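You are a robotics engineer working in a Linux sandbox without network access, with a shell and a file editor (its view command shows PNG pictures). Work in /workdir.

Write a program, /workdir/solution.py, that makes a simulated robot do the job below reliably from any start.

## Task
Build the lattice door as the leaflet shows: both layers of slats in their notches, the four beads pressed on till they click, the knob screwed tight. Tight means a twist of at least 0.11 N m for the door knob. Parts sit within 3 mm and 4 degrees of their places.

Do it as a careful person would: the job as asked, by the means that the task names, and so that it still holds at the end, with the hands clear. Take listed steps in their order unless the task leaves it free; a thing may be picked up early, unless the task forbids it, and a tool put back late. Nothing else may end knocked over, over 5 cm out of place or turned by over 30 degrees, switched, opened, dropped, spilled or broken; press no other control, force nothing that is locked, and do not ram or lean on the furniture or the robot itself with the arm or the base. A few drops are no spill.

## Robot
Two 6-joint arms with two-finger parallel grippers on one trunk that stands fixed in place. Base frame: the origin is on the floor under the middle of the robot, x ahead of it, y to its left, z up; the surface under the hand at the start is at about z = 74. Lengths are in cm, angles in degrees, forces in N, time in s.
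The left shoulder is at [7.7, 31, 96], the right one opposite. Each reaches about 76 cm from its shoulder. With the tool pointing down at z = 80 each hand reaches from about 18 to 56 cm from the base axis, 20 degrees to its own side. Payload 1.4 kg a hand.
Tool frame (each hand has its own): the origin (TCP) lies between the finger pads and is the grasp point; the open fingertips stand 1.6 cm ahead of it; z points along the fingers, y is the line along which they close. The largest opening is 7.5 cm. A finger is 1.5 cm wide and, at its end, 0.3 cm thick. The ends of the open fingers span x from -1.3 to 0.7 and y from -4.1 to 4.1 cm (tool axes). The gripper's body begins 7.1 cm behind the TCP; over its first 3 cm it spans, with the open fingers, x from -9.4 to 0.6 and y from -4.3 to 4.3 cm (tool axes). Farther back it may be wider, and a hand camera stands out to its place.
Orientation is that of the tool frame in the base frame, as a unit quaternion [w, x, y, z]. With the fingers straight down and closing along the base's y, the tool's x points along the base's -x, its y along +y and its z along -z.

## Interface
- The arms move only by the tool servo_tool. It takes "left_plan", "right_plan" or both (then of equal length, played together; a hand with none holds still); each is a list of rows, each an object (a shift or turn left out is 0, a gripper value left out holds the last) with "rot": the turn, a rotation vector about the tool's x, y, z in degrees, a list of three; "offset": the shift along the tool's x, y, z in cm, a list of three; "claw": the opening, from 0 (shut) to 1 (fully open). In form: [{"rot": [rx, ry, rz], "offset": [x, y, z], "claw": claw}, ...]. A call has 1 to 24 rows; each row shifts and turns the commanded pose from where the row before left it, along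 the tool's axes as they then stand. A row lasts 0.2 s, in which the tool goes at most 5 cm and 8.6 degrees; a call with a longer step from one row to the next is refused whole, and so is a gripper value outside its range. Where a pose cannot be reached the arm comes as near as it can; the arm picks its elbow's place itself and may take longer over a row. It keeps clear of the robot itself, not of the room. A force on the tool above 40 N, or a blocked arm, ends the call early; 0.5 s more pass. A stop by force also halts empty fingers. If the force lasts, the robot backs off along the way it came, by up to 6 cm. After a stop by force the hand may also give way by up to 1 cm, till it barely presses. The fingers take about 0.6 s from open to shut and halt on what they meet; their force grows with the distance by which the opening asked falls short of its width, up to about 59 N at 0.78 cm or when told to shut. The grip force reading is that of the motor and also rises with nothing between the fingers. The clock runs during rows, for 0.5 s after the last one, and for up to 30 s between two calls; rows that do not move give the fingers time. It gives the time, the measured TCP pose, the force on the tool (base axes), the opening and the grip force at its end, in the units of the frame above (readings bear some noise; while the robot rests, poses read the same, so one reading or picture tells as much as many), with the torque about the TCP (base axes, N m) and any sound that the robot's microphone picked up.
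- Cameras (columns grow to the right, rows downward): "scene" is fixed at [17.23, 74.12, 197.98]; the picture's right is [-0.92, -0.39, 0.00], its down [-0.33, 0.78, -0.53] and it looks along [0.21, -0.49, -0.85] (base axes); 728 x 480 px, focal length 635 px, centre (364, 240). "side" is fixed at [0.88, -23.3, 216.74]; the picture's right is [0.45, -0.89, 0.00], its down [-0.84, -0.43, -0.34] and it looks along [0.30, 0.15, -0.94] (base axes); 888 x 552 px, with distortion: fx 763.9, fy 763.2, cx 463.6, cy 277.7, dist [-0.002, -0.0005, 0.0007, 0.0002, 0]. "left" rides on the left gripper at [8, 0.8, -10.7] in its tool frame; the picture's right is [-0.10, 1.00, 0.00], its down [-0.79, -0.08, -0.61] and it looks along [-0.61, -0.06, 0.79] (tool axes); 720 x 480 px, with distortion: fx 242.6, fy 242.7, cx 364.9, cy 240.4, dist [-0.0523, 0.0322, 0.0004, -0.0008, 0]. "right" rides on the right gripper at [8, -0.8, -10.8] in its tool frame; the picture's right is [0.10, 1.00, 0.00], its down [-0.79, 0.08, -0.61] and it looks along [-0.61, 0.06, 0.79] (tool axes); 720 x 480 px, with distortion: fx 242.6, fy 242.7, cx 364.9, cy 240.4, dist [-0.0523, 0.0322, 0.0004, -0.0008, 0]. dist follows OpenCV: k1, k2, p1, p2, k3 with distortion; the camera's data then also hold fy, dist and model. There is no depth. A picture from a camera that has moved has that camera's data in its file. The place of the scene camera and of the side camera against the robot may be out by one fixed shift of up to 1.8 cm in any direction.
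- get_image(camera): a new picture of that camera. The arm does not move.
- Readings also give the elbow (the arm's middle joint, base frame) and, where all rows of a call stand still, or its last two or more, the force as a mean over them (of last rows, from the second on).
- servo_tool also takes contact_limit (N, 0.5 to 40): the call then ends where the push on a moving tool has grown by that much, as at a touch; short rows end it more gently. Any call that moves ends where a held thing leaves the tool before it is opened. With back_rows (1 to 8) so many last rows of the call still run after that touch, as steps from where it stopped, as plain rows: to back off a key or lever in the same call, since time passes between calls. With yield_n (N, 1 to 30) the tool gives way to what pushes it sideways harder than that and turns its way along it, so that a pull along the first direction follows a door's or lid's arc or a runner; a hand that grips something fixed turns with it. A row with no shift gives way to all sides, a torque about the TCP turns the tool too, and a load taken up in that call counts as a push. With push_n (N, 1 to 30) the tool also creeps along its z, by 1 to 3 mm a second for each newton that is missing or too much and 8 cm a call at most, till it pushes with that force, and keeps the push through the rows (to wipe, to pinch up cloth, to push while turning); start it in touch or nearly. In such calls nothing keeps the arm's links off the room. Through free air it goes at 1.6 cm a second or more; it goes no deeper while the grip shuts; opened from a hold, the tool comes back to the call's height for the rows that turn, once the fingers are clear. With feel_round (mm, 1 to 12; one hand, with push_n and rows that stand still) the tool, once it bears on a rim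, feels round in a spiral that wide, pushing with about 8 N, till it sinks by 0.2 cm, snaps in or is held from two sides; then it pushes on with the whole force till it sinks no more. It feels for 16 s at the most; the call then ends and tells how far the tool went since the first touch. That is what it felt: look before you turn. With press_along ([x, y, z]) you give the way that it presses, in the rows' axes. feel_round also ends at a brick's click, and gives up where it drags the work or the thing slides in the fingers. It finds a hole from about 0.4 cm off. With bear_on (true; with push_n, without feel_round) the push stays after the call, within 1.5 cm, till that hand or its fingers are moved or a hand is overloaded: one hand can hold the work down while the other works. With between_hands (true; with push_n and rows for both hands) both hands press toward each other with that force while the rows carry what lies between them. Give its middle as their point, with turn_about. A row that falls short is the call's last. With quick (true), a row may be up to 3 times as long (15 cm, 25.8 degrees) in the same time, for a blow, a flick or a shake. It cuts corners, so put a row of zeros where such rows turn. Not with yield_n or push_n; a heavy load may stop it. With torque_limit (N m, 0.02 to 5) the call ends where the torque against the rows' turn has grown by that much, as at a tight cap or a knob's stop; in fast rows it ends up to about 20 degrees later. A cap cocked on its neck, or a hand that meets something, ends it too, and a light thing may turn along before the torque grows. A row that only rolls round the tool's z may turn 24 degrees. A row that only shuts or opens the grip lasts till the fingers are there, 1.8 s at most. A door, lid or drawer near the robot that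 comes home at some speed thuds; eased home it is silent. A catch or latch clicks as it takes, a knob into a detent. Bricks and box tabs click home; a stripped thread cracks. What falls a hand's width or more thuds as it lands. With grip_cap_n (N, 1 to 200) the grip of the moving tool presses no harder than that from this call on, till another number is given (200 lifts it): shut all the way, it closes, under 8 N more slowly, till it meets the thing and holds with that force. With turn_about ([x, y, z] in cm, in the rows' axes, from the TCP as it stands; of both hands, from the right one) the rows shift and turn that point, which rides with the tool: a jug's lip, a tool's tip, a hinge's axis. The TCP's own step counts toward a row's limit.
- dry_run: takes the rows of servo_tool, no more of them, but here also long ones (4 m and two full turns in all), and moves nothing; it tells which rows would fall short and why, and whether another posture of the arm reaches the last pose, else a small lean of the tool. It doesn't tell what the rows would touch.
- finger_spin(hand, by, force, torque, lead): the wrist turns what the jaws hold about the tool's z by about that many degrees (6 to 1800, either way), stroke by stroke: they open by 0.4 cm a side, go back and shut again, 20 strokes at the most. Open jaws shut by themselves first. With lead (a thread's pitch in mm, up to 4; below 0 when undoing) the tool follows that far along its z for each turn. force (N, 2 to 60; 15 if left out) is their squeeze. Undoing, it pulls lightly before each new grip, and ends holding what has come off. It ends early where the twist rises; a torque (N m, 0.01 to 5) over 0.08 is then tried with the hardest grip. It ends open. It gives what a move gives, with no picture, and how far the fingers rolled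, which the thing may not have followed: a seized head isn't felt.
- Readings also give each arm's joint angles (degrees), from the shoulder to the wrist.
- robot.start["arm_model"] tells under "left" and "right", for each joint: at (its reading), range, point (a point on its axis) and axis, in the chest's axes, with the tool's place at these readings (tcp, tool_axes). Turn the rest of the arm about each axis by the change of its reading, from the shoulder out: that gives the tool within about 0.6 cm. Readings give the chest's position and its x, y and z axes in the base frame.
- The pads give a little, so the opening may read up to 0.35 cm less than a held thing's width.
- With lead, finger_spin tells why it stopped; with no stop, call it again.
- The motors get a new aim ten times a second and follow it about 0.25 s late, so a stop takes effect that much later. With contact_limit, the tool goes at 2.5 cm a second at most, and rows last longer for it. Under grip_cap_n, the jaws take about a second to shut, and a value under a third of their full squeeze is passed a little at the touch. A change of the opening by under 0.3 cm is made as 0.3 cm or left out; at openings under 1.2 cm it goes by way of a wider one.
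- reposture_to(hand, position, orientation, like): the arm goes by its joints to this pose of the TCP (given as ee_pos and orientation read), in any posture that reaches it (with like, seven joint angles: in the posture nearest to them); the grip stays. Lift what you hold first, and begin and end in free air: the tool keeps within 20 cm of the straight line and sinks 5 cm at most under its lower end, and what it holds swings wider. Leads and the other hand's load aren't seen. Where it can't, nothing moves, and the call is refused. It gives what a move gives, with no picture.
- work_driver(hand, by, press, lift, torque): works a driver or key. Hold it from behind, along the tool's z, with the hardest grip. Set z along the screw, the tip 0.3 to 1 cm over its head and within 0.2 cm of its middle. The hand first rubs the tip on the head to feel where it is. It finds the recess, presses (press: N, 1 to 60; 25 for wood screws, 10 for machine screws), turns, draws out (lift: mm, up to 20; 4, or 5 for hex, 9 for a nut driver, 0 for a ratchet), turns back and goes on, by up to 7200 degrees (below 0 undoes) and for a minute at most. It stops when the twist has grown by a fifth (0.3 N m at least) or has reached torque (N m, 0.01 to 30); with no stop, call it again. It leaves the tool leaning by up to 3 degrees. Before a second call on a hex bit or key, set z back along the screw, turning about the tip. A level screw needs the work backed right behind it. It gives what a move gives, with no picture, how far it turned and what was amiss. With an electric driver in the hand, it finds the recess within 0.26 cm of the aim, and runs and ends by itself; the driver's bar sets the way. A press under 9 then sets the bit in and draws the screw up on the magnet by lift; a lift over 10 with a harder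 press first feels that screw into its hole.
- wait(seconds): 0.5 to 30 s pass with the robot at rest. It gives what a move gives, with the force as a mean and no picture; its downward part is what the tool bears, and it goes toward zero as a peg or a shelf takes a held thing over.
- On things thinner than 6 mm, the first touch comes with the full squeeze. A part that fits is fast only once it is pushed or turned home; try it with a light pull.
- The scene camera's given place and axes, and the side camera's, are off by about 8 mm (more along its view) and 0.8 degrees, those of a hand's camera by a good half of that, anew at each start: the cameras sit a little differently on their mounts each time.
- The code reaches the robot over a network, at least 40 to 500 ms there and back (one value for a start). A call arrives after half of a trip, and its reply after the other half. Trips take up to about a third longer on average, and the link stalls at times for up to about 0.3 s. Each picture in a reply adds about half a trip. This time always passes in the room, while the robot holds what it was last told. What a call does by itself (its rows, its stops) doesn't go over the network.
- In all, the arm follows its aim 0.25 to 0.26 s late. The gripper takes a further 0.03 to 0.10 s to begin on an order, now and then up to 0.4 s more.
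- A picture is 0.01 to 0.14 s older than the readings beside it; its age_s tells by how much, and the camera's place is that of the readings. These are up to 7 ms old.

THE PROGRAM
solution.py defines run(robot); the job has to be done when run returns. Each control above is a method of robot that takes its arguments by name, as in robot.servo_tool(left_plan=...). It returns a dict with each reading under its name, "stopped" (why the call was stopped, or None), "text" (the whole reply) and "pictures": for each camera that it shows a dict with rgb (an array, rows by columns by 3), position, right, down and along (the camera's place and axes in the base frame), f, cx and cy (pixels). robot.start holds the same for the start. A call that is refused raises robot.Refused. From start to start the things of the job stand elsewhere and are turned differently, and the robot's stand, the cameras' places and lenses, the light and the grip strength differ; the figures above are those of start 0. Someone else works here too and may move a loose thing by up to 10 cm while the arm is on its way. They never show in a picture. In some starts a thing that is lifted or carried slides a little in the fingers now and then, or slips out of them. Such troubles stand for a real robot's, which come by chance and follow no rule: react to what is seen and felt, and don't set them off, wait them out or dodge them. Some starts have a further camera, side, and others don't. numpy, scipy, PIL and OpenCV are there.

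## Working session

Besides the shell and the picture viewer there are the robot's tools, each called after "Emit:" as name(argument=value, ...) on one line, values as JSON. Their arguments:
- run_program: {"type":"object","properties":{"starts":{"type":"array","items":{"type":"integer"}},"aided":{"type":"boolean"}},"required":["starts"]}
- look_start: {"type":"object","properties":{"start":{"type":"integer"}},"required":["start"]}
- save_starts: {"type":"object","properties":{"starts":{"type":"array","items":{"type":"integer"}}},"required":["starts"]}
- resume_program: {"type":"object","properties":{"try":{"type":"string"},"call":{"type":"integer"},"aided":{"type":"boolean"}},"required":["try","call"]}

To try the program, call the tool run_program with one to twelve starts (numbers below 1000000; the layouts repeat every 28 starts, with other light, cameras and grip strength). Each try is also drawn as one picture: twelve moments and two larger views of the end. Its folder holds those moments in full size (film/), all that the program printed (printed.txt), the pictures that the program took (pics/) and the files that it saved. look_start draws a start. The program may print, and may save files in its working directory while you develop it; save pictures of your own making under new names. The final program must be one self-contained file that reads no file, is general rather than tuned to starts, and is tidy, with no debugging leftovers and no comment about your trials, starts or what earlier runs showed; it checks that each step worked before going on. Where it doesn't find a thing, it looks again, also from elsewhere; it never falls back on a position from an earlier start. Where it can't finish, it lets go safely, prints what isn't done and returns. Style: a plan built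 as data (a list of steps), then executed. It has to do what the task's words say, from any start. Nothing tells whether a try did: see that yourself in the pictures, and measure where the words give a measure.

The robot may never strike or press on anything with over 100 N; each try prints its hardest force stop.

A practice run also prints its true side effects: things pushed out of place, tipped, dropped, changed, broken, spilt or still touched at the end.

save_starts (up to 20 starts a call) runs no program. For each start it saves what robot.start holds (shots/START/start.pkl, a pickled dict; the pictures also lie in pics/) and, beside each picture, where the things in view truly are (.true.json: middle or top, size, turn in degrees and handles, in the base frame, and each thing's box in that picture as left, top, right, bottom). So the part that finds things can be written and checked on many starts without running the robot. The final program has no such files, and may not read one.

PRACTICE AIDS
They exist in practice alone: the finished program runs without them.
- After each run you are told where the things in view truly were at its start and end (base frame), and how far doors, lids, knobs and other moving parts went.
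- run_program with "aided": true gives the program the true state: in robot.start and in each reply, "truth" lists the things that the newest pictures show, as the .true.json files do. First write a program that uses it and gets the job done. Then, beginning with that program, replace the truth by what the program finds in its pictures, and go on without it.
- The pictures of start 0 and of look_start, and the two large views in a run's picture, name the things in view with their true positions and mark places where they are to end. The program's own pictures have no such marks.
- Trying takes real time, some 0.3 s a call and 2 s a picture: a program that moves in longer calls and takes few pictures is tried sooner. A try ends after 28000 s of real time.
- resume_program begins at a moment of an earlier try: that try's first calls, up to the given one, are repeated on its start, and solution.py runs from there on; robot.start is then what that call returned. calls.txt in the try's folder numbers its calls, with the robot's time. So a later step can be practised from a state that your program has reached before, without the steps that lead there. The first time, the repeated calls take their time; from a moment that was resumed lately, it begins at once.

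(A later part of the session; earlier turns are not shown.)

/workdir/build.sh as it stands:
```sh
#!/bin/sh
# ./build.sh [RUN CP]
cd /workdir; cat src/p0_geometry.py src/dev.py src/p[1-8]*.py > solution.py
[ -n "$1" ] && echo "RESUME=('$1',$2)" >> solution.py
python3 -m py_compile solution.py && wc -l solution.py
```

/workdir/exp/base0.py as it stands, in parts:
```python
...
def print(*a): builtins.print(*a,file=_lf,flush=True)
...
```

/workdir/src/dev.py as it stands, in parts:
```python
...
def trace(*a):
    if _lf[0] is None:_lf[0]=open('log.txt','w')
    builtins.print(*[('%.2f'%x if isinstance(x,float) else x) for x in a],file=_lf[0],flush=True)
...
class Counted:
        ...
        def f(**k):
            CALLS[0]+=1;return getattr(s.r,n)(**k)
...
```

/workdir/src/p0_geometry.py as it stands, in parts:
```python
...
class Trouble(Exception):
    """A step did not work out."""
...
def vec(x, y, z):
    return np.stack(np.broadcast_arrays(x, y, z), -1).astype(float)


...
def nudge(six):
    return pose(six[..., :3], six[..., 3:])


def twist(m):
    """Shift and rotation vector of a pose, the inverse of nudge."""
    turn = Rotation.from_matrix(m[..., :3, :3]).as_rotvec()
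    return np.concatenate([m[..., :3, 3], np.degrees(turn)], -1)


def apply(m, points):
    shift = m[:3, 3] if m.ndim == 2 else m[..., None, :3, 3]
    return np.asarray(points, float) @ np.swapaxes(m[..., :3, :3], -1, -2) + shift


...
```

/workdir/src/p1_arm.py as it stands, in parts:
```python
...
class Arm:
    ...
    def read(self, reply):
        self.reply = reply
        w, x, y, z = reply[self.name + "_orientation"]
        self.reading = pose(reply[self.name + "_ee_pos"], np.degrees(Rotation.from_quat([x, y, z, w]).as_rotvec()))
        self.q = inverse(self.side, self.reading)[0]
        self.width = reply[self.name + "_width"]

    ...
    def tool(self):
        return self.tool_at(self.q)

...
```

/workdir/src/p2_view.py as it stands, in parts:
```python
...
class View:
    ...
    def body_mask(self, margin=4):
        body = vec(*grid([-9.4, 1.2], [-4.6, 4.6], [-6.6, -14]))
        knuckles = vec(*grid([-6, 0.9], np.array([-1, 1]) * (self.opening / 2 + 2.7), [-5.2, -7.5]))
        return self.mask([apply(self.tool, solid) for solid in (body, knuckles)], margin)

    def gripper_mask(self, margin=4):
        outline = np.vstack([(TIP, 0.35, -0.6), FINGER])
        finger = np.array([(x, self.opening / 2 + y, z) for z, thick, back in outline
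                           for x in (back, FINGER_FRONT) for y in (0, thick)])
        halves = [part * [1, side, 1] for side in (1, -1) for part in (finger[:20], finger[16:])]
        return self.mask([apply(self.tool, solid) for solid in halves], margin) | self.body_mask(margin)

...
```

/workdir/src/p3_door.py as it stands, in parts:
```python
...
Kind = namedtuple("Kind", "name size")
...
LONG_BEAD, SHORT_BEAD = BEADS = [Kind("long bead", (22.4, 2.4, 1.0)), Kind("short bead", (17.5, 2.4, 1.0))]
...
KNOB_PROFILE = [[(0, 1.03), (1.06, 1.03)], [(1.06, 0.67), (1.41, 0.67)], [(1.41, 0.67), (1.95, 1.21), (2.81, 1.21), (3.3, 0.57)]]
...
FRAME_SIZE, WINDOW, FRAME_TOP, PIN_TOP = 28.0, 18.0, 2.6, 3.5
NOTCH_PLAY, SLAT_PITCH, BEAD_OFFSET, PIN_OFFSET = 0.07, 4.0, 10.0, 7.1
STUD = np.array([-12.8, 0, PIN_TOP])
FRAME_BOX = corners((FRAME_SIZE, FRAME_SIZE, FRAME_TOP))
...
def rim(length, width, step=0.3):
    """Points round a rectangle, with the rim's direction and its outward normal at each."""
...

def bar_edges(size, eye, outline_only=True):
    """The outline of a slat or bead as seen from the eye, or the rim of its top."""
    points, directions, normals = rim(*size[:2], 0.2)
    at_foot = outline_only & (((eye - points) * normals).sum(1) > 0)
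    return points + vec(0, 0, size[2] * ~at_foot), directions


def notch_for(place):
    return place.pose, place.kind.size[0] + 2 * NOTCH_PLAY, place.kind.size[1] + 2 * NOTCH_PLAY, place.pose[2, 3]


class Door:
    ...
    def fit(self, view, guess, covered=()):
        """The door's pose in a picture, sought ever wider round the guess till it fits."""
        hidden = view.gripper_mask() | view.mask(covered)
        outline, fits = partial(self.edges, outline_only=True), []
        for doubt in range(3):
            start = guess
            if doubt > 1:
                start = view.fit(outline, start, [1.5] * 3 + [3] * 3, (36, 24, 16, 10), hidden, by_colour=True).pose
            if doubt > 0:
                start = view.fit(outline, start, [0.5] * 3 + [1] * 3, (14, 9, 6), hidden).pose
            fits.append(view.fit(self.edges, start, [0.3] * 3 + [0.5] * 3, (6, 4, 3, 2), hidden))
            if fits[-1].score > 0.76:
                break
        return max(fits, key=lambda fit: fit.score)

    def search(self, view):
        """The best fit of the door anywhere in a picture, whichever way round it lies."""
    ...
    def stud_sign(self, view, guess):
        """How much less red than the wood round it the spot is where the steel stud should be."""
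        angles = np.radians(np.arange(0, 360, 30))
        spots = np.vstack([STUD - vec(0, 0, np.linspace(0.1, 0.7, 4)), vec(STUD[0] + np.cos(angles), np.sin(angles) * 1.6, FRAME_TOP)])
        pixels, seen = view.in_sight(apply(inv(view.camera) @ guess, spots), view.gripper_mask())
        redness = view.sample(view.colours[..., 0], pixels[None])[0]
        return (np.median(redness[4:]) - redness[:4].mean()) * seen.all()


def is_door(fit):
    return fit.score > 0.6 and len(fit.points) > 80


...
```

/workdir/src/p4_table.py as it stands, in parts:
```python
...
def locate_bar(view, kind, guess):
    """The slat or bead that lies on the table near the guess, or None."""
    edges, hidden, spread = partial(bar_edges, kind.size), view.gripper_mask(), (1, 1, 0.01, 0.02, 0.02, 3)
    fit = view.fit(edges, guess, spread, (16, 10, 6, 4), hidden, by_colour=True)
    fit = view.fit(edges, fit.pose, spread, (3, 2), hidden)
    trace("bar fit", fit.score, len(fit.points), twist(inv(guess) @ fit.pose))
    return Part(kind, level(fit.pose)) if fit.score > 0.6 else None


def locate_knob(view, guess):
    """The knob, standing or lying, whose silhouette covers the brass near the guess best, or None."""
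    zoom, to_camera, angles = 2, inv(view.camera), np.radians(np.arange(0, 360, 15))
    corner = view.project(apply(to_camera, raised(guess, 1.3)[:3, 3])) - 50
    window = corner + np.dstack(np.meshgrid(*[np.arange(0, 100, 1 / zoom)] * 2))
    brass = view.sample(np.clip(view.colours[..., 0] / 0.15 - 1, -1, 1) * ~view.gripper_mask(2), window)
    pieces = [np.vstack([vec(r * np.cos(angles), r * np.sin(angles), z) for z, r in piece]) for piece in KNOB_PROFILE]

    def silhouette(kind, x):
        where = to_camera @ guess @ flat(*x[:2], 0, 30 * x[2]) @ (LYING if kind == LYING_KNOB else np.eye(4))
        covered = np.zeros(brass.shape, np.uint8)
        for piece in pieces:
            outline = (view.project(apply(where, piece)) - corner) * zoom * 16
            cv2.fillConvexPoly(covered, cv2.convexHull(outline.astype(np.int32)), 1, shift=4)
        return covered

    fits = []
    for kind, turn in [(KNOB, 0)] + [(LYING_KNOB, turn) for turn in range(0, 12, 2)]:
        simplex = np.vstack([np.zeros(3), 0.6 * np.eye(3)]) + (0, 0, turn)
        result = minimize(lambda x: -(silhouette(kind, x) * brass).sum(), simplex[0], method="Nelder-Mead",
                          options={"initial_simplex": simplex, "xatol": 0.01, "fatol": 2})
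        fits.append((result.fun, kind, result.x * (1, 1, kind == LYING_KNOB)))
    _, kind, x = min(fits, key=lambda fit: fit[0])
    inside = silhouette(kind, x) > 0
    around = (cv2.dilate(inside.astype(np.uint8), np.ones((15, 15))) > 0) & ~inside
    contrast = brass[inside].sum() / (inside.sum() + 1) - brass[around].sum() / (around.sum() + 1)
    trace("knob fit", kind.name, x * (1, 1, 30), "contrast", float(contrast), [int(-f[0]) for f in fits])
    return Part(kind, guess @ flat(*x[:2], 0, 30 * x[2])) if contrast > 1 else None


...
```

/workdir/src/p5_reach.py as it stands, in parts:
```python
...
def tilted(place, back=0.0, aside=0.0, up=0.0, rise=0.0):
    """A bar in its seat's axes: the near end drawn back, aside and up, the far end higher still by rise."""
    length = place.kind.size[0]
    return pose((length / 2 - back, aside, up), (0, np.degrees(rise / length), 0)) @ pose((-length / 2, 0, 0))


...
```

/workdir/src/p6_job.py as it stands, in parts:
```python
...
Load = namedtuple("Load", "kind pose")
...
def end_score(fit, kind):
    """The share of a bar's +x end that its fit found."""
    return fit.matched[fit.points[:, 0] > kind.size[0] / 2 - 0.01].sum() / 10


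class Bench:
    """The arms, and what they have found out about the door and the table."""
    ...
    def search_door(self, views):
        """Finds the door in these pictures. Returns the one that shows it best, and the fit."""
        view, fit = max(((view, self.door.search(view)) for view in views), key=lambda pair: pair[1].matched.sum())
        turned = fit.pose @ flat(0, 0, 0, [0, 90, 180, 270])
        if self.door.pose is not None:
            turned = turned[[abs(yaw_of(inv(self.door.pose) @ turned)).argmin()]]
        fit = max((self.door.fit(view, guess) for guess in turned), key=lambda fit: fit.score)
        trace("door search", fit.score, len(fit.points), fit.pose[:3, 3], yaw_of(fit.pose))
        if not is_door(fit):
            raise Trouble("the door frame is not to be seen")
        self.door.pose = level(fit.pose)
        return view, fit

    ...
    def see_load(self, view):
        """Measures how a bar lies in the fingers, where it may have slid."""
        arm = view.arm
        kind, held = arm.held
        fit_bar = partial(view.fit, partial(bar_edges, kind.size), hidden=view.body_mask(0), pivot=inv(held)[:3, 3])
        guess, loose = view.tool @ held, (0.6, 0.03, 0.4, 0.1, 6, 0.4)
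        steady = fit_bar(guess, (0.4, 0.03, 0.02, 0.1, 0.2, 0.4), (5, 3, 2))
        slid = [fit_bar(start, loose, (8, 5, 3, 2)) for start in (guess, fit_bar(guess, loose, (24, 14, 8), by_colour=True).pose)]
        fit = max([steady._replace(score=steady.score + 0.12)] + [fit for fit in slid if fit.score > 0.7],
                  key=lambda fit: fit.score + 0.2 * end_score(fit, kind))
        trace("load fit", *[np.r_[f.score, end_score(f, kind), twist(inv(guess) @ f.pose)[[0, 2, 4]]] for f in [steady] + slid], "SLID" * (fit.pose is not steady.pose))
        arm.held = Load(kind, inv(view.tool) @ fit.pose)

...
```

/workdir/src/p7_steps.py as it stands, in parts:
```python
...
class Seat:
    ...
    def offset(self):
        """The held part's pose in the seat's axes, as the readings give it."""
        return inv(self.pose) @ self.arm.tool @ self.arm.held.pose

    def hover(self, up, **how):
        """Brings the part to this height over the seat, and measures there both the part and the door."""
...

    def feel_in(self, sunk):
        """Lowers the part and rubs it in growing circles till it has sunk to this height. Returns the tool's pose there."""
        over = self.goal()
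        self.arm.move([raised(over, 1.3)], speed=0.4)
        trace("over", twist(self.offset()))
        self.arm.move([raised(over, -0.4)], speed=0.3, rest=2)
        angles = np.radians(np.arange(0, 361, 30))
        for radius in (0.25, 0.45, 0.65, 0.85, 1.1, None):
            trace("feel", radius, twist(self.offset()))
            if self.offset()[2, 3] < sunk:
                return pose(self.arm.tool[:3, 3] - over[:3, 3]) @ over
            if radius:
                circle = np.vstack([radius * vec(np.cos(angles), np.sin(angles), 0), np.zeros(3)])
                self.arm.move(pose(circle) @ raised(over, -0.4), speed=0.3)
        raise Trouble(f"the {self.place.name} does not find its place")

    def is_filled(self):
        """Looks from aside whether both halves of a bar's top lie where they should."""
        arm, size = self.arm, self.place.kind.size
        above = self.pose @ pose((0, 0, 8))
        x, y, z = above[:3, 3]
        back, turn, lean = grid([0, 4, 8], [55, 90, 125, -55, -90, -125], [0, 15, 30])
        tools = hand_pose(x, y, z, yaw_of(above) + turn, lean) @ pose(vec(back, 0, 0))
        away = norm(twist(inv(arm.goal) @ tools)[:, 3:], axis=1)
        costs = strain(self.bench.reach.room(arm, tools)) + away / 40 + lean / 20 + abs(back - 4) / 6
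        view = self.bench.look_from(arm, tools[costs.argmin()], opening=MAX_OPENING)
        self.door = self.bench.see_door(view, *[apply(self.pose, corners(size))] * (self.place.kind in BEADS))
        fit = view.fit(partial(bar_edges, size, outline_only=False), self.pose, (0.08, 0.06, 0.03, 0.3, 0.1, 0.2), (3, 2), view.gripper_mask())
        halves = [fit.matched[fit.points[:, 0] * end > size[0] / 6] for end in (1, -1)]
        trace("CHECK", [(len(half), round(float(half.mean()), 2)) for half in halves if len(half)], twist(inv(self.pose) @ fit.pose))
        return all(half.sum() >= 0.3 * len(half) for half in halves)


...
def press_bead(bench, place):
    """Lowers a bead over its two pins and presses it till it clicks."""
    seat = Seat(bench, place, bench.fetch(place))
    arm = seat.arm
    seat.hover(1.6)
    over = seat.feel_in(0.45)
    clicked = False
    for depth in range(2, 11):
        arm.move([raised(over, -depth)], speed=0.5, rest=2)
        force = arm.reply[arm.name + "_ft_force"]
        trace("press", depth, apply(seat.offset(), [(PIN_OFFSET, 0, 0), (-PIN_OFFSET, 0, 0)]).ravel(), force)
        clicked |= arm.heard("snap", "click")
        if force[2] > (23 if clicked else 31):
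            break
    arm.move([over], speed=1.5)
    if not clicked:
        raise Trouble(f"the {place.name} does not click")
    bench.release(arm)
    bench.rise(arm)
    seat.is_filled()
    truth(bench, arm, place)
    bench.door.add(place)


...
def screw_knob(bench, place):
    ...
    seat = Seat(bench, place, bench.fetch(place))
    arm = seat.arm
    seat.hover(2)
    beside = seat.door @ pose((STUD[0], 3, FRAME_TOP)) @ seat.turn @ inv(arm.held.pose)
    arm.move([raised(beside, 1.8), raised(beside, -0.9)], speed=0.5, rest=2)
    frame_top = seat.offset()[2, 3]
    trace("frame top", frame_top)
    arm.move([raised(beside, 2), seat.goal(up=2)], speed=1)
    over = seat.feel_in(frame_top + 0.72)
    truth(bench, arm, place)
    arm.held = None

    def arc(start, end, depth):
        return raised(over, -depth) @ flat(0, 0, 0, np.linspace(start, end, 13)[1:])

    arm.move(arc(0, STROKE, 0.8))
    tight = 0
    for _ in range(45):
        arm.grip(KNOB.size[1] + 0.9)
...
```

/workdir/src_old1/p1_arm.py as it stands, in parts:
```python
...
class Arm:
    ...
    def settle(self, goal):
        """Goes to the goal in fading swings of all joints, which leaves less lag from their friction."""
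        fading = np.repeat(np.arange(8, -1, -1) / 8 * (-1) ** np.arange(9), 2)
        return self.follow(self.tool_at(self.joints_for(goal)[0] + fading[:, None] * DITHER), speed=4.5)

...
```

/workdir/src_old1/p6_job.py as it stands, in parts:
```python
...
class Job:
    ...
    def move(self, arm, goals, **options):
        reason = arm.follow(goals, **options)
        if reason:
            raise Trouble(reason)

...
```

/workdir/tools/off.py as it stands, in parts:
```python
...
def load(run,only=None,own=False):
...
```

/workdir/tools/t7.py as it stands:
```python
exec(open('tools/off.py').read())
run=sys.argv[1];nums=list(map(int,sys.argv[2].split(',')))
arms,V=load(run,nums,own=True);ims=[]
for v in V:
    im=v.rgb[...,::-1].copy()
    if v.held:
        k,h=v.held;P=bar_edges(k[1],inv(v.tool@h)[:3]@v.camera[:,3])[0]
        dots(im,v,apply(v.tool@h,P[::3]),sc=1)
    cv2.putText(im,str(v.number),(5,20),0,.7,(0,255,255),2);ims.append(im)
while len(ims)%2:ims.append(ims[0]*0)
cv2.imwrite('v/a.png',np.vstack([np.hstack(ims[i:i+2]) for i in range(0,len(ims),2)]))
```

View /workdir/v/a.png

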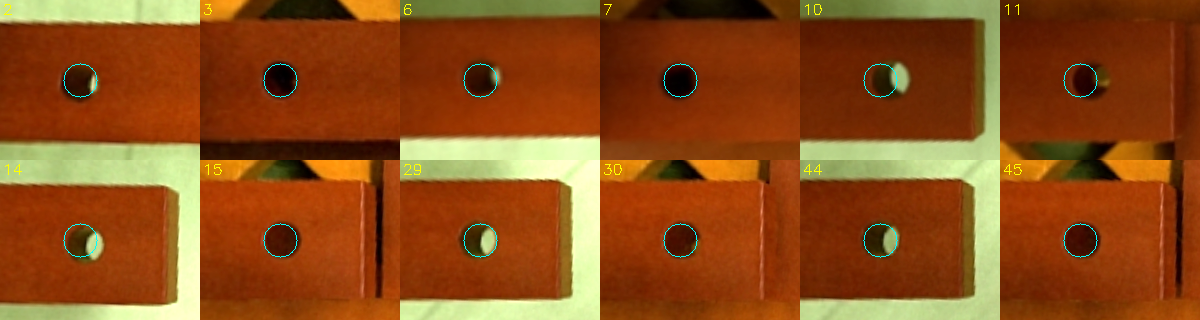

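```bash
cd /workdir; python3 - <<'EOF'
p='/workdir/src/p3_door.py';s=open(p).read()
old=s[s.index("def bar_edges("):s.index("def notch_for(")]
new='''def circle(radius, count):
    angles = np.arange(count) * 2 * np.pi / count
    return radius * vec(np.cos(angles), np.sin(angles), 0)


def bar_edges(kind, eye, outline_only=True):
    """The outline of a slat or bead as seen from the eye, or the rim of its top; with a bead's holes."""
    points, directions, normals = rim(*kind.size[:2], 0.2)
    at_foot = outline_only & (((eye - points) * normals).sum(1) > 0)
    points = points + vec(0, 0, kind.size[2] * ~at_foot)
    for x in (PIN_OFFSET, -PIN_OFFSET) if kind in BEADS else ():
        points = np.vstack([points, circle(HOLE_RADIUS, 14) + (x, 0, kind.size[2])])
        directions = np.vstack([directions, np.cross(circle(1, 14), (0, 0, 1))])
    return points, directions


'''
s=s.replace(old,new)
s=s.replace("NOTCH_PLAY, SLAT_PITCH, BEAD_OFFSET, PIN_OFFSET = 0.07, 4.0, 10.0, 7.1","NOTCH_PLAY, SLAT_PITCH, BEAD_OFFSET, PIN_OFFSET, HOLE_RADIUS = 0.07, 4.0, 10.0, 7.1, 0.35")
s=s.replace("return max(fits, key=lambda fit: fit.score)\n\n    def search","return max(fits, key=lambda fit: fit.matched.sum())\n\n    def search")
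s=s.replace("if fits[-1].score > 0.76:","if fits[-1].score > 0.74 and is_door(fits[-1]):")
s=s.replace("return fit.score > 0.6 and len(fit.points) > 80","return fit.score > 0.55 and fit.matched.sum() > 130")
s=s.replace('''        angles = np.radians(np.arange(0, 360, 30))
        spots = np.vstack([STUD - vec(0, 0, np.linspace(0.1, 0.7, 4)), vec(STUD[0] + np.cos(angles), np.sin(angles) * 1.6, FRAME_TOP)])
''','''        spots = np.vstack([STUD - vec(0, 0, np.linspace(0.1, 0.7, 4)), circle(1, 12) * (1, 1.6, 0) + (STUD[0], 0, FRAME_TOP)])
''')
open(p,'w').write(s)
p='/workdir/src/p4_table.py';s=open(p).read()
s=s.replace("partial(bar_edges, kind.size)","partial(bar_edges, kind)")
s=s.replace("zoom, to_camera, angles = 2, inv(view.camera), np.radians(np.arange(0, 360, 15))","zoom, to_camera = 2, inv(view.camera)")
s=s.replace("[np.vstack([vec(r * np.cos(angles), r * np.sin(angles), z) for z, r in piece]) for piece in KNOB_PROFILE]","[np.vstack([circle(radius, 24) + (0, 0, z) for z, radius in piece]) for piece in KNOB_PROFILE]")
open(p,'w').write(s)
p='/workdir/src/p6_job.py';s=open(p).read()
s=s.replace("partial(bar_edges, kind.size)","partial(bar_edges, kind)")
s=s.replace('''    """The share of a bar's +x end that its fit found."""
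    return fit.matched[fit.points[:, 0] > kind.size[0] / 2 - 0.01].sum() / 10
''','''    """The share that a fit found of a bar's +x end, and of the hole beside it."""
    marks = (fit.points[:, 0] > 0) & (abs(fit.points[:, 1]) < kind.size[1] / 2 - 0.01)
    return fit.matched[marks].sum() / (24 if kind in BEADS else 10)
''')
s=s.replace('''        steady = fit_bar(guess, (0.4, 0.03, 0.02, 0.1, 0.2, 0.4), (5, 3, 2))
''','''        steady = [fit_bar(guess, (0.4, 0.03, 0.02, 0.1, 0.2, 0.4), radii) for radii in ((5, 3, 2), (10, 6, 3, 2))]
''')
s=s.replace('''        fit = max([steady._replace(score=steady.score + 0.12)] + [fit for fit in slid if fit.score > 0.7],
''','''        fit = max([fit._replace(score=fit.score + 0.12) for fit in steady] + [fit for fit in slid if fit.score > 0.7],
''')
s=s.replace('''for f in [steady] + slid], "SLID" * (fit.pose is not steady.pose))''','''for f in steady + slid], "SLID" * any(fit.pose is f.pose for f in slid), "=>", twist(inv(guess) @ fit.pose)[[0, 2, 4]])''')
s=s.replace('''        if not is_door(fit):
            raise Trouble("the door frame is not where it was")
''','''        if not is_door(fit) or norm(apply(fit.pose, FRAME_BOX) - self.door.solid, axis=1).max() > 1.5:
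            raise Trouble("the door frame is not where it was")
''')
open(p,'w').write(s)
EOF
sed -i 's/bar_edges(k\[1\]/bar_edges(Kind(*k)/' tools/t7.py
cat > tools/u5.py <<'EOF'
exec(open('tools/off.py').read())
run=sys.argv[1];arms,V=load(run,list(map(int,sys.argv[2].split(','))) if len(sys.argv)>2 else None,own=True)
for v in V:
    if v.held and 'knob' not in v.held[0][0]:
        v.arm.held=Load(Kind(*v.held[0]),v.held[1]);print(v.number,v.held[0][0],end=' ');Bench.see_load(None,v)
EOF
python3 tools/u5.py runs/025_start11; python3 tools/u5.py runs/024_start11 26,27,30,31,34,35,38,39,42,43,46,47,63,64,67,68,71,72,75,76
```

```text
2 long bead load fit [ 0.83  0.92 -0.02  0.03 -0.03] [ 0.83  0.92 -0.02  0.03 -0.03] [ 0.79  0.92 -0.03  0.35  2.13] [ 0.77  0.92 -0.03  0.36  2.17]  => [-0.02  0.03 -0.03]
3 long bead load fit [ 0.8   1.   -0.    0.01  0.02] [ 0.79  1.   -0.    0.01  0.02] [ 0.8   1.   -0.    0.08  0.44] [ 0.79  1.   -0.01  0.12  0.75]  => [-0.    0.01  0.02]
6 long bead load fit [ 0.85  1.    0.07  0.02 -0.24] [ 0.86  1.    0.06  0.02 -0.24] [ 0.84  0.96  0.09  0.02 -0.63] [ 0.83  0.96  0.09  0.02 -0.68]  => [ 0.06  0.02 -0.24]
7 long bead load fit [ 0.59  0.92  0.    0.02 -0.1 ] [ 0.57  0.92  0.    0.02 -0.09] [ 0.53  0.92 -0.02  0.78  5.31] [ 0.52  0.92 -0.01  0.9   6.07]  => [ 0.    0.02 -0.1 ]
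10 short bead load fit [ 0.72  0.5   0.02  0.05 -0.24] [ 0.8   1.    0.24  0.05 -0.27] [ 0.8   0.96  0.28  0.22 -0.31] [ 0.8   0.96  0.28  0.23 -0.18]  => [ 0.24  0.05 -0.27]
11 short bead load fit [ 0.41  0.54 -0.02  0.   -0.02] [ 0.41  0.54 -0.02  0.   -0.02] [ 0.45  0.62 -0.13  0.25  6.54] [ 0.48  0.79 -0.01  0.97 10.51]  => [-0.02  0.   -0.02]
14 short bead load fit [0.83 1.   0.05 0.02 0.23] [0.83 1.   0.05 0.02 0.24] [0.78 1.   0.03 0.44 3.6 ] [0.78 1.   0.04 0.44 3.59]  => [0.05 0.02 0.23]
15 short bead load fit [0.77 0.96 0.   0.01 0.29] [0.77 0.96 0.   0.01 0.29] [ 0.79  1.04 -0.02  0.17  2.05] [0.58 0.04 0.65 0.15 2.12]  => [0.   0.01 0.29]
29 short bead load fit [ 0.82  1.04 -0.07  0.01  0.06] [ 0.81  1.   -0.07  0.01  0.06] [ 0.79  1.   -0.08  0.3   2.19] [ 0.79  1.   -0.08  0.3   2.25]  => [-0.07  0.01  0.06]
30 short bead load fit [0.66 0.58 0.03 0.   0.02] [ 0.66  0.5  -0.29  0.    0.04] [ 0.66  0.67 -0.56 -0.11  7.33] [0.54 0.08 0.7  0.06 0.27]  => [0.03 0.   0.02]
44 short bead load fit [ 0.8   0.96 -0.02  0.01  0.05] [ 0.8   0.96 -0.02  0.01  0.05] [ 0.79  1.   -0.03  0.18  1.42] [ 0.81  1.   -0.03  0.09  0.72]  => [-0.02  0.01  0.05]
45 short bead load fit [ 0.74  1.    0.   -0.01  0.19] [ 0.75  1.    0.   -0.01  0.18] [ 0.76  1.04 -0.02  0.01  0.81] [ 0.64  0.62  0.17  0.05 -0.68]  => [ 0.   -0.01  0.18]
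26 long slat load fit [ 0.86  1.   -0.08 -0.01  0.12] [ 0.88  1.    0.14 -0.01  0.09] [ 0.89  1.    0.12 -0.17 -0.25] [ 0.89  1.    0.12 -0.14 -0.08]  => [ 0.14 -0.01  0.09]
27 long slat load fit [ 0.88  1.   -0.   -0.    0.25] [ 0.89  1.   -0.    0.01  0.28] [ 0.89  1.   -0.06  0.05  1.55] [0.87 1.   0.15 0.09 1.66]  => [-0.    0.01  0.28]
30 medium slat load fit [ 0.88  1.   -0.04 -0.03  0.02] [ 0.89  1.    0.18 -0.03 -0.01] [ 0.86  1.    0.18 -0.27 -1.48] [ 0.94  1.    0.17 -0.19 -0.68]  => [ 0.18 -0.03 -0.01]
31 medium slat load fit [ 0.88  1.    0.   -0.01  0.18] [ 0.88  1.    0.   -0.01  0.18] [ 0.88  1.   -0.02 -0.03  0.69] [ 0.88  1.   -0.02 -0.02  0.71]  => [ 0.   -0.01  0.18]
34 medium slat load fit [ 0.78  1.    0.08 -0.01  0.01] [ 0.78  1.    0.08 -0.01  0.02] [ 0.76  1.    0.07 -0.06 -0.06] [ 0.78  1.    0.08 -0.1  -0.37]  => [ 0.08 -0.01  0.01]
35 medium slat load fit [ 0.9   1.   -0.01 -0.03  0.17] [ 0.9   1.   -0.15 -0.02  0.17] [ 0.9   1.   -0.18 -0.13  0.7 ] [ 0.91  1.   -0.18 -0.1   0.98]  => [-0.01 -0.03  0.17]
38 short slat load fit [ 0.82  1.   -0.02  0.06  0.27] [ 0.82  1.   -0.02  0.06  0.26] [0.88 1.   0.04 0.21 0.18] [0.88 1.   0.04 0.21 0.17]  => [-0.02  0.06  0.27]
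39 short slat load fit [ 0.86  1.   -0.01  0.01  0.5 ] [ 0.87  1.   -0.3  -0.03 -0.26] [ 0.87  1.   -0.05 -0.03  1.07] [ 0.88  1.   -0.04 -0.02  1.02]  => [-0.3  -0.03 -0.26]
42 short slat load fit [ 0.78  1.    0.11  0.03 -0.16] [ 0.78  1.    0.11  0.03 -0.16] [0.69 1.   0.07 0.4  2.62] [0.69 1.   0.07 0.4  2.5 ]  => [ 0.11  0.03 -0.16]
43 short slat load fit [ 0.89  1.   -0.02 -0.03  0.2 ] [ 0.89  1.   -0.02 -0.03  0.2 ] [ 0.88  1.   -0.05 -0.1   2.09] [ 0.88  1.   -0.04 -0.09  2.06]  => [-0.02 -0.03  0.2 ]
46 long slat load fit [ 0.88  1.   -0.03 -0.01  0.07] [ 0.88  1.   -0.03 -0.01  0.07] [ 0.9   1.   -0.04 -0.11 -0.04] [ 0.9   1.   -0.04 -0.11 -0.05]  => [-0.03 -0.01  0.07]
47 long slat load fit [ 0.82  1.   -0.01  0.01  0.24] [ 0.81  1.   -0.22  0.01  0.26] [ 0.86  1.   -0.29  0.1   1.76] [ 0.87  1.   -0.28  0.19  2.14]  => [-0.01  0.01  0.24]
63 medium slat load fit [ 0.9   1.   -0.02 -0.02  0.08] [ 0.9   1.    0.11 -0.02  0.08] [ 0.9   1.    0.1  -0.16 -0.26] [ 0.9   1.    0.09 -0.04  0.66]  => [ 0.11 -0.02  0.08]
64 medium slat load fit [ 0.85  1.   -0.02  0.   -0.07] [ 0.87  1.    0.14 -0.   -0.05] [ 0.87  1.    0.14 -0.05 -0.58] [ 0.87  1.    0.15 -0.01 -0.5 ]  => [ 0.14 -0.   -0.05]
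67 medium slat load fit [ 0.81  1.    0.14 -0.02  0.14] [ 0.82  1.    0.14 -0.02  0.14] [ 0.87  1.    0.12 -0.15 -0.15] [ 0.88  1.    0.12 -0.12  0.07]  => [ 0.14 -0.02  0.14]
68 medium slat load fit [ 0.82  0.5   0.07 -0.01  0.27] [ 0.87  1.   -0.21 -0.01  0.25] [ 0.9   1.   -0.26  0.03  1.72] [0.81 0.1  0.13 0.08 2.09]  => [-0.21 -0.01  0.25]
71 short slat load fit [ 0.93  1.    0.04 -0.01  0.17] [ 0.92  1.    0.04 -0.01  0.16] [ 0.94  1.    0.02 -0.05  0.55] [ 0.94  1.    0.02 -0.04  0.46]  => [ 0.04 -0.01  0.17]
72 short slat load fit [ 0.81  1.   -0.19 -0.04 -0.35] [ 0.8   1.   -0.19 -0.04 -0.36] [ 0.81  1.   -0.21 -0.1  -0.33] [0.85 0.7  0.31 0.03 2.  ]  => [-0.19 -0.04 -0.35]
75 short slat load fit [0.83 1.   0.01 0.03 0.46] [0.83 1.   0.01 0.03 0.46] [0.88 1.   0.01 0.07 0.94] [0.88 1.   0.01 0.07 0.93]  => [0.01 0.03 0.46]
76 short slat load fit [ 0.91  0.9  -0.01  0.01  0.47] [ 0.93  1.   -0.28 -0.03 -0.29] [ 0.93  0.9  -0.03 -0.02  0.84] [0.9  1.   0.27 0.04 2.08]  => [-0.28 -0.03 -0.29]
```

```bash
cd /workdir; python3 - <<'EOF'
p='/workdir/src/p3_door.py';s=open(p).read()
old=s[s.index("def bar_edges("):s.index("    for x in (PIN_OFFSET")]
new='''def bar_edges(kind, eye, outline_only=True):
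    """The outline of a slat or bead as seen from the eye, or the rim of its top; with its ends and holes."""
    points, directions, normals = rim(*kind.size[:2], 0.2)
    at_foot = outline_only & (((eye - points) * normals).sum(1) > 0)
    at_top = ~at_foot | (normals[:, 0] != 0)
    points = np.vstack([points[at_foot], points[at_top] + (0, 0, kind.size[2])])
    directions = np.vstack([directions[at_foot], directions[at_top]])
'''
s=s.replace(old,new);open(p,'w').write(s)
p='/workdir/src/p6_job.py';s=open(p).read()
s=s.replace("return fit.matched[marks].sum() / (24 if kind in BEADS else 10)","return fit.matched[marks].sum() / max(marks.sum(), 10)")
old=s[s.index("        steady = [fit_bar"):s.index("        arm.held = Load(kind, inv(view.tool) @ fit.pose)")]
new='''        fits = ([fit_bar(guess, (0.4, 0.03, 0.02, 0.1, 0.2, 0.4), radii) for radii in ((4, 3, 2), (10, 6, 3, 2))]
                + [fit_bar(start, loose, (8, 5, 3, 2)) for start in (guess, fit_bar(guess, loose, (24, 14, 8), by_colour=True).pose)])
        merits = [fit.score + 0.2 * end_score(fit, kind) + bonus if fit.score > least else 0
                  for fit, bonus, least in zip(fits, (0.14, 0.09, 0, 0), (0, 0.6, 0.7, 0.7))]
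        fit = fits[np.argmax(merits)]
        trace("load fit", *[np.r_[f.score, end_score(f, kind), twist(inv(guess) @ f.pose)[[0, 2, 4]]] for f in fits], "SLID" * int(np.argmax(merits) > 1), "=>", twist(inv(guess) @ fit.pose)[[0, 2, 4]])
'''
s=s.replace(old,new);open(p,'w').write(s)
EOF
python3 tools/u5.py runs/025_start11 10,11,29,30; python3 tools/u5.py runs/024_start11 26,27,30,31,34,35,38,39,42,43,46,47,63,64,67,68,71,72,75,76 | sed 's/load fit//' | cut -c1-75,135-
```

```text
10 short bead load fit [ 0.66  0.33  0.02  0.05 -0.22] [ 0.76  0.81  0.24  0.05 -0.24] [ 0.83  0.94  0.28  0.24 -0.11] [0.73 0.94 0.27 0.41 1.18] SLID => [ 0.28  0.24 -0.11]
11 short bead load fit [ 0.38  0.36 -0.02  0.   -0.02] [ 0.48  0.69  0.22  0.01 -0.03] [ 0.46  0.58 -0.02  0.88 10.56] [ 0.49  0.75  0.05  1.2  11.75]  => [-0.02  0.   -0.02]
29 short bead load fit [ 0.8   0.83 -0.07  0.01  0.05] [ 0.8   0.83 -0.07  0.01  0.05] [ 0.75  0.92 -0.08  0.26  1.95] [ 0.78  0.89 -0.08  0.29  2.15]  => [-0.07  0.01  0.05]
30 short bead load fit [ 0.69  0.72  0.01 -0.    0.04] [ 0.69  0.72  0.01 -0.    0.04] [ 0.58  0.61 -0.52  0.14  9.58] [0.49 0.08 1.32 0.05 0.53]  => [ 0.01 -0.    0.04]
26 long slat  [ 0.76  0.5   0.06 -0.02 -0.03] [ 0.9   1.    0.14 -0.    0.1 11.83]  => [ 0.14 -0.    0.1 ]
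27 long slat  [ 0.76  0.5  -0.    0.01  0.25] [ 0.78  0.5  -0.    0.01  0.2  0.7 ] SLID => [ 0.16 -0.05  0.7 ]
30 medium slat  [ 0.79  0.5  -0.04 -0.02  0.06] [ 0.92  1.    0.17 -0.02  038 12.16]  => [ 0.17 -0.02  0.04]
31 medium slat  [ 0.8   0.5   0.   -0.01  0.17] [ 0.8   0.5   0.   -0.01  033 12.85]  => [ 0.   -0.01  0.17]
34 medium slat  [ 0.79  0.95  0.07 -0.01 -0.08] [ 0.69  0.5   0.2  -0.01  0 => [ 0.07 -0.01 -0.08]
35 medium slat  [ 0.91  1.   -0.01 -0.03  0.09] [ 0.91  1.   -0.01 -0.03  016  0.13]  => [-0.01 -0.03  0.09]
38 short slat  [ 0.83  1.   -0.01  0.05  0.4 ] [ 0.83  1.   -0.02  0.05  0.=> [-0.01  0.05  0.4 ]
39 short slat  [ 0.87  1.   -0.01  0.01  0.58] [ 0.87  0.95 -0.01  0.01  0.4  1.17]  => [-0.01  0.01  0.58]
42 short slat  [ 0.77  1.    0.11  0.03 -0.16] [ 0.78  1.    0.11  0.03 -0.=> [ 0.11  0.03 -0.16]
43 short slat  [ 0.89  1.   -0.02 -0.03  0.2 ] [ 0.89  1.   -0.02 -0.03  0.9  2.06]  => [-0.02 -0.03  0.2 ]
46 long slat  [ 0.89  1.   -0.03 -0.02  0.02] [ 0.89  1.   -0.02 -0.01  0.0 13.43]  => [-0.03 -0.02  0.02]
47 long slat  [ 0.84  1.   -0.01  0.04  0.44] [ 0.84  1.   -0.01  0.04  0.4 13.59]  => [-0.01  0.04  0.44]
63 medium slat  [ 0.89  1.   -0.01 -0.    0.33] [ 0.91  1.    0.11 -0.01  0.87]  => [-0.01 -0.    0.33]
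64 medium slat  [ 0.87  0.95  0.13 -0.01 -0.26] [ 0.87  0.95  0.13 -0.01 -0.72]  => [ 0.13 -0.01 -0.26]
67 medium slat  [ 0.75  0.5   0.07 -0.02  0.03] [ 0.84  1.    0.14 -0.01  063 12.74]  => [ 0.14 -0.01  0.2 ]
68 medium slat  [ 0.87  0.75  0.   -0.01  0.26] [ 0.86  0.75  0.   -0.01  0.99]  => [ 0.   -0.01  0.26]
71 short slat  [ 0.93  1.    0.04 -0.01  0.23] [ 0.93  1.    0.04 -0.01  0.31]  => [ 0.04 -0.01  0.23]
72 short slat  [ 0.86  0.95  0.02 -0.01  0.28] [ 0.85  0.95  0.02 -0.01  0.61]  => [ 0.02 -0.01  0.28]
75 short slat  [0.85 1.   0.02 0.03 0.62] [0.85 1.   0.02 0.03 0.62] [0.89 .03 0.62]
76 short slat  [0.91 0.9  0.   0.01 0.59] [0.92 0.9  0.   0.01 0.58] [ 0.94.   0.01 0.59]
```

```bash
cd /workdir; python3 - <<'EOF'
p='/workdir/src/p3_door.py';s=open(p).read()
old=s[s.index("def bar_edges("):s.index("def notch_for(")]
new='''def bar_outline(kind, eye):
    """The outline of a slat or bead as seen from the eye."""
    points, directions, normals = rim(*kind.size[:2], 0.2)
    return points + vec(0, 0, kind.size[2] * (((eye - points) * normals).sum(1) <= 0)), directions


def bar_top(kind, eye):
    """The rim of a bar's top and of its holes."""
    points, directions, _ = rim(*kind.size[:2], 0.2)
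    for x in (PIN_OFFSET, -PIN_OFFSET) if kind in BEADS else ():
        points = np.vstack([points, circle(HOLE_RADIUS, 14) + (x, 0, 0)])
        directions = np.vstack([directions, np.cross(circle(1, 14), (0, 0, 1))])
    return points + (0, 0, kind.size[2]), directions


def bar_edges(kind, eye):
    """A bar's outline, with its holes and the top of the end that faces the eye."""
    points, directions = bar_top(kind, eye)
    at_end = abs(points[:, 0]) > kind.size[0] / 2 - 0.01
    inner = (abs(points[:, 1]) < kind.size[1] / 2 - 0.01) & (~at_end | (eye[0] / points[:, 0] > 1))
    return [np.vstack([outer, own[inner]]) for outer, own in zip(bar_outline(kind, eye), (points, directions))]


'''
s=s.replace(old,new);open(p,'w').write(s)
p='/workdir/src/p4_table.py';s=open(p).read()
old=s[s.index("    edges, hidden, spread = partial(bar_edges"):s.index('    trace("bar fit"')]
new='''    hidden, spread = view.gripper_mask(), (1, 1, 0.01, 0.02, 0.02, 3)
    fit = view.fit(partial(bar_outline, kind), guess, spread, (16, 10, 6, 4), hidden, by_colour=True)
    fit = view.fit(partial(bar_edges, kind), fit.pose, spread, (3, 2), hidden)
'''
s=s.replace(old,new);open(p,'w').write(s)
p='/workdir/src/p6_job.py';s=open(p).read()
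old=s[s.index("        fit_bar = partial(view.fit"):s.index("        merits = [")]
new='''        fit_bar = partial(view.fit, hidden=view.body_mask(0), pivot=inv(held)[:3, 3])
        guess, steady, loose = view.tool @ held, (0.4, 0.03, 0.02, 0.1, 0.2, 0.4), (0.6, 0.03, 0.4, 0.1, 6, 0.4)
        rough = fit_bar(partial(bar_outline, kind), guess, loose, (24, 14, 8), by_colour=True).pose
        fits = [fit_bar(partial(bar_edges, kind), *how) for how in (
            (guess, steady, (4, 3, 2)), (guess, steady, (10, 6, 3, 2)), (guess, loose, (8, 5, 3, 2)), (rough, loose, (8, 5, 3, 2)))]
'''
s=s.replace(old,new).replace("(0, 0.6, 0.7, 0.7)","(0, 0, 0.7, 0.7)");open(p,'w').write(s)

p='/workdir/src/p7_steps.py';s=open(p).read()
s=s.replace("partial(bar_edges, size, outline_only=False)","partial(bar_top, self.place.kind)")
old=s[s.index("    def feel_in("):s.index("    def is_filled(")]
new='''    def settle(self, up, **how):
        """Comes down to this height in steps that make up for the joints' lag. Returns the correction."""
        correction = np.eye(4)
        for above in (0.6, 0.35, 0.15, 0):
            goal = self.goal(up=up + above, **how)
            self.arm.move([goal @ correction], speed=0.5)
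            trace("settle", twist(inv(tilted(self.place, up=up + above, **how)) @ self.offset()))
            if above:
                correction = correction @ nudge(0.7 * twist(inv(self.arm.tool) @ goal))
        return correction

    def feel_in(self, sunk, rise=0.0, back=0.0):
        """Tries spot after spot till the part sinks to this height; its near end, drawn back, goes first.
        Returns the tool's pose with the part in its place."""
        for x, y, _ in np.vstack([np.zeros(3), circle(0.2, 4)[[1, 3, 0, 2]], circle(0.4, 8)]):
            correction = self.settle(1.15, back=back + x, aside=y, rise=rise)

            def rub(*moves):
                self.arm.move([self.goal(back=x + dx, aside=y + dy, up=up, rise=slope) @ correction for dx, dy, up, slope in moves], speed=0.4)
                trace("feel", x, y, twist(self.offset()))

            if rise:
                rub((back, 0, 0.3, rise), (-0.5, 0.6, 0.3, rise), (-0.7, -0.6, 0.3, rise), (-0.5, 0, 0.1, rise))
            rub((-3 * back, 0, -0.3, 0))
            for _ in range(2):
                if self.offset()[2, 3] < sunk:
                    return self.goal() @ correction
                rub(*[(dx, dy, -0.3, 0) for dx, dy, _ in circle(1, 6)], (0, 0, -1, 0))
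            rub((0, 0, 2, 0))
        raise Trouble(f"the {self.place.name} does not find its place")

'''
s=s.replace(old,new)
s=s.replace('''    seat.hover(1.6)
    over = seat.feel_in(0.45)
''','''    seat.hover(2, rise=0.7)
    over = seat.feel_in(0.45, rise=0.7, back=0.12 * (place.kind == SHORT_BEAD))
''')
s=s.replace('''    over = seat.feel_in(frame_top + 0.72)
''','''    over = seat.feel_in(frame_top + 0.72)
    over[:3, 3] = arm.tool[:3, 3]
''')
open(p,'w').write(s)
EOF
python3 tools/u5.py runs/025_start11 10,11,29,30 | sed 's/load fit//' ; ./build.sh
```

```text
10 short bead  [ 0.66  0.33  0.02  0.05 -0.22] [ 0.76  0.81  0.24  0.05 -0.24] [ 0.83  0.94  0.28  0.24 -0.11] [0.79 0.94 0.28 0.3  0.4 ] SLID => [ 0.28  0.24 -0.11]
11 short bead  [ 0.38  0.36 -0.02  0.   -0.02] [ 0.48  0.69  0.22  0.01 -0.03] [ 0.46  0.58 -0.02  0.88 10.56] [ 0.5   0.75  0.06  1.24 11.95]  => [ 0.22  0.01 -0.03]
29 short bead  [ 0.8   0.83 -0.07  0.01  0.05] [ 0.8   0.83 -0.07  0.01  0.05] [ 0.75  0.92 -0.08  0.26  1.95] [ 0.8   0.92 -0.08  0.29  2.17]  => [-0.07  0.01  0.05]
30 short bead  [ 0.69  0.72  0.01 -0.    0.04] [ 0.69  0.72  0.01 -0.    0.04] [ 0.58  0.61 -0.52  0.14  9.58] [0.49 0.06 0.69 0.06 0.36]  => [ 0.01 -0.    0.04]
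1639 solution.py
```

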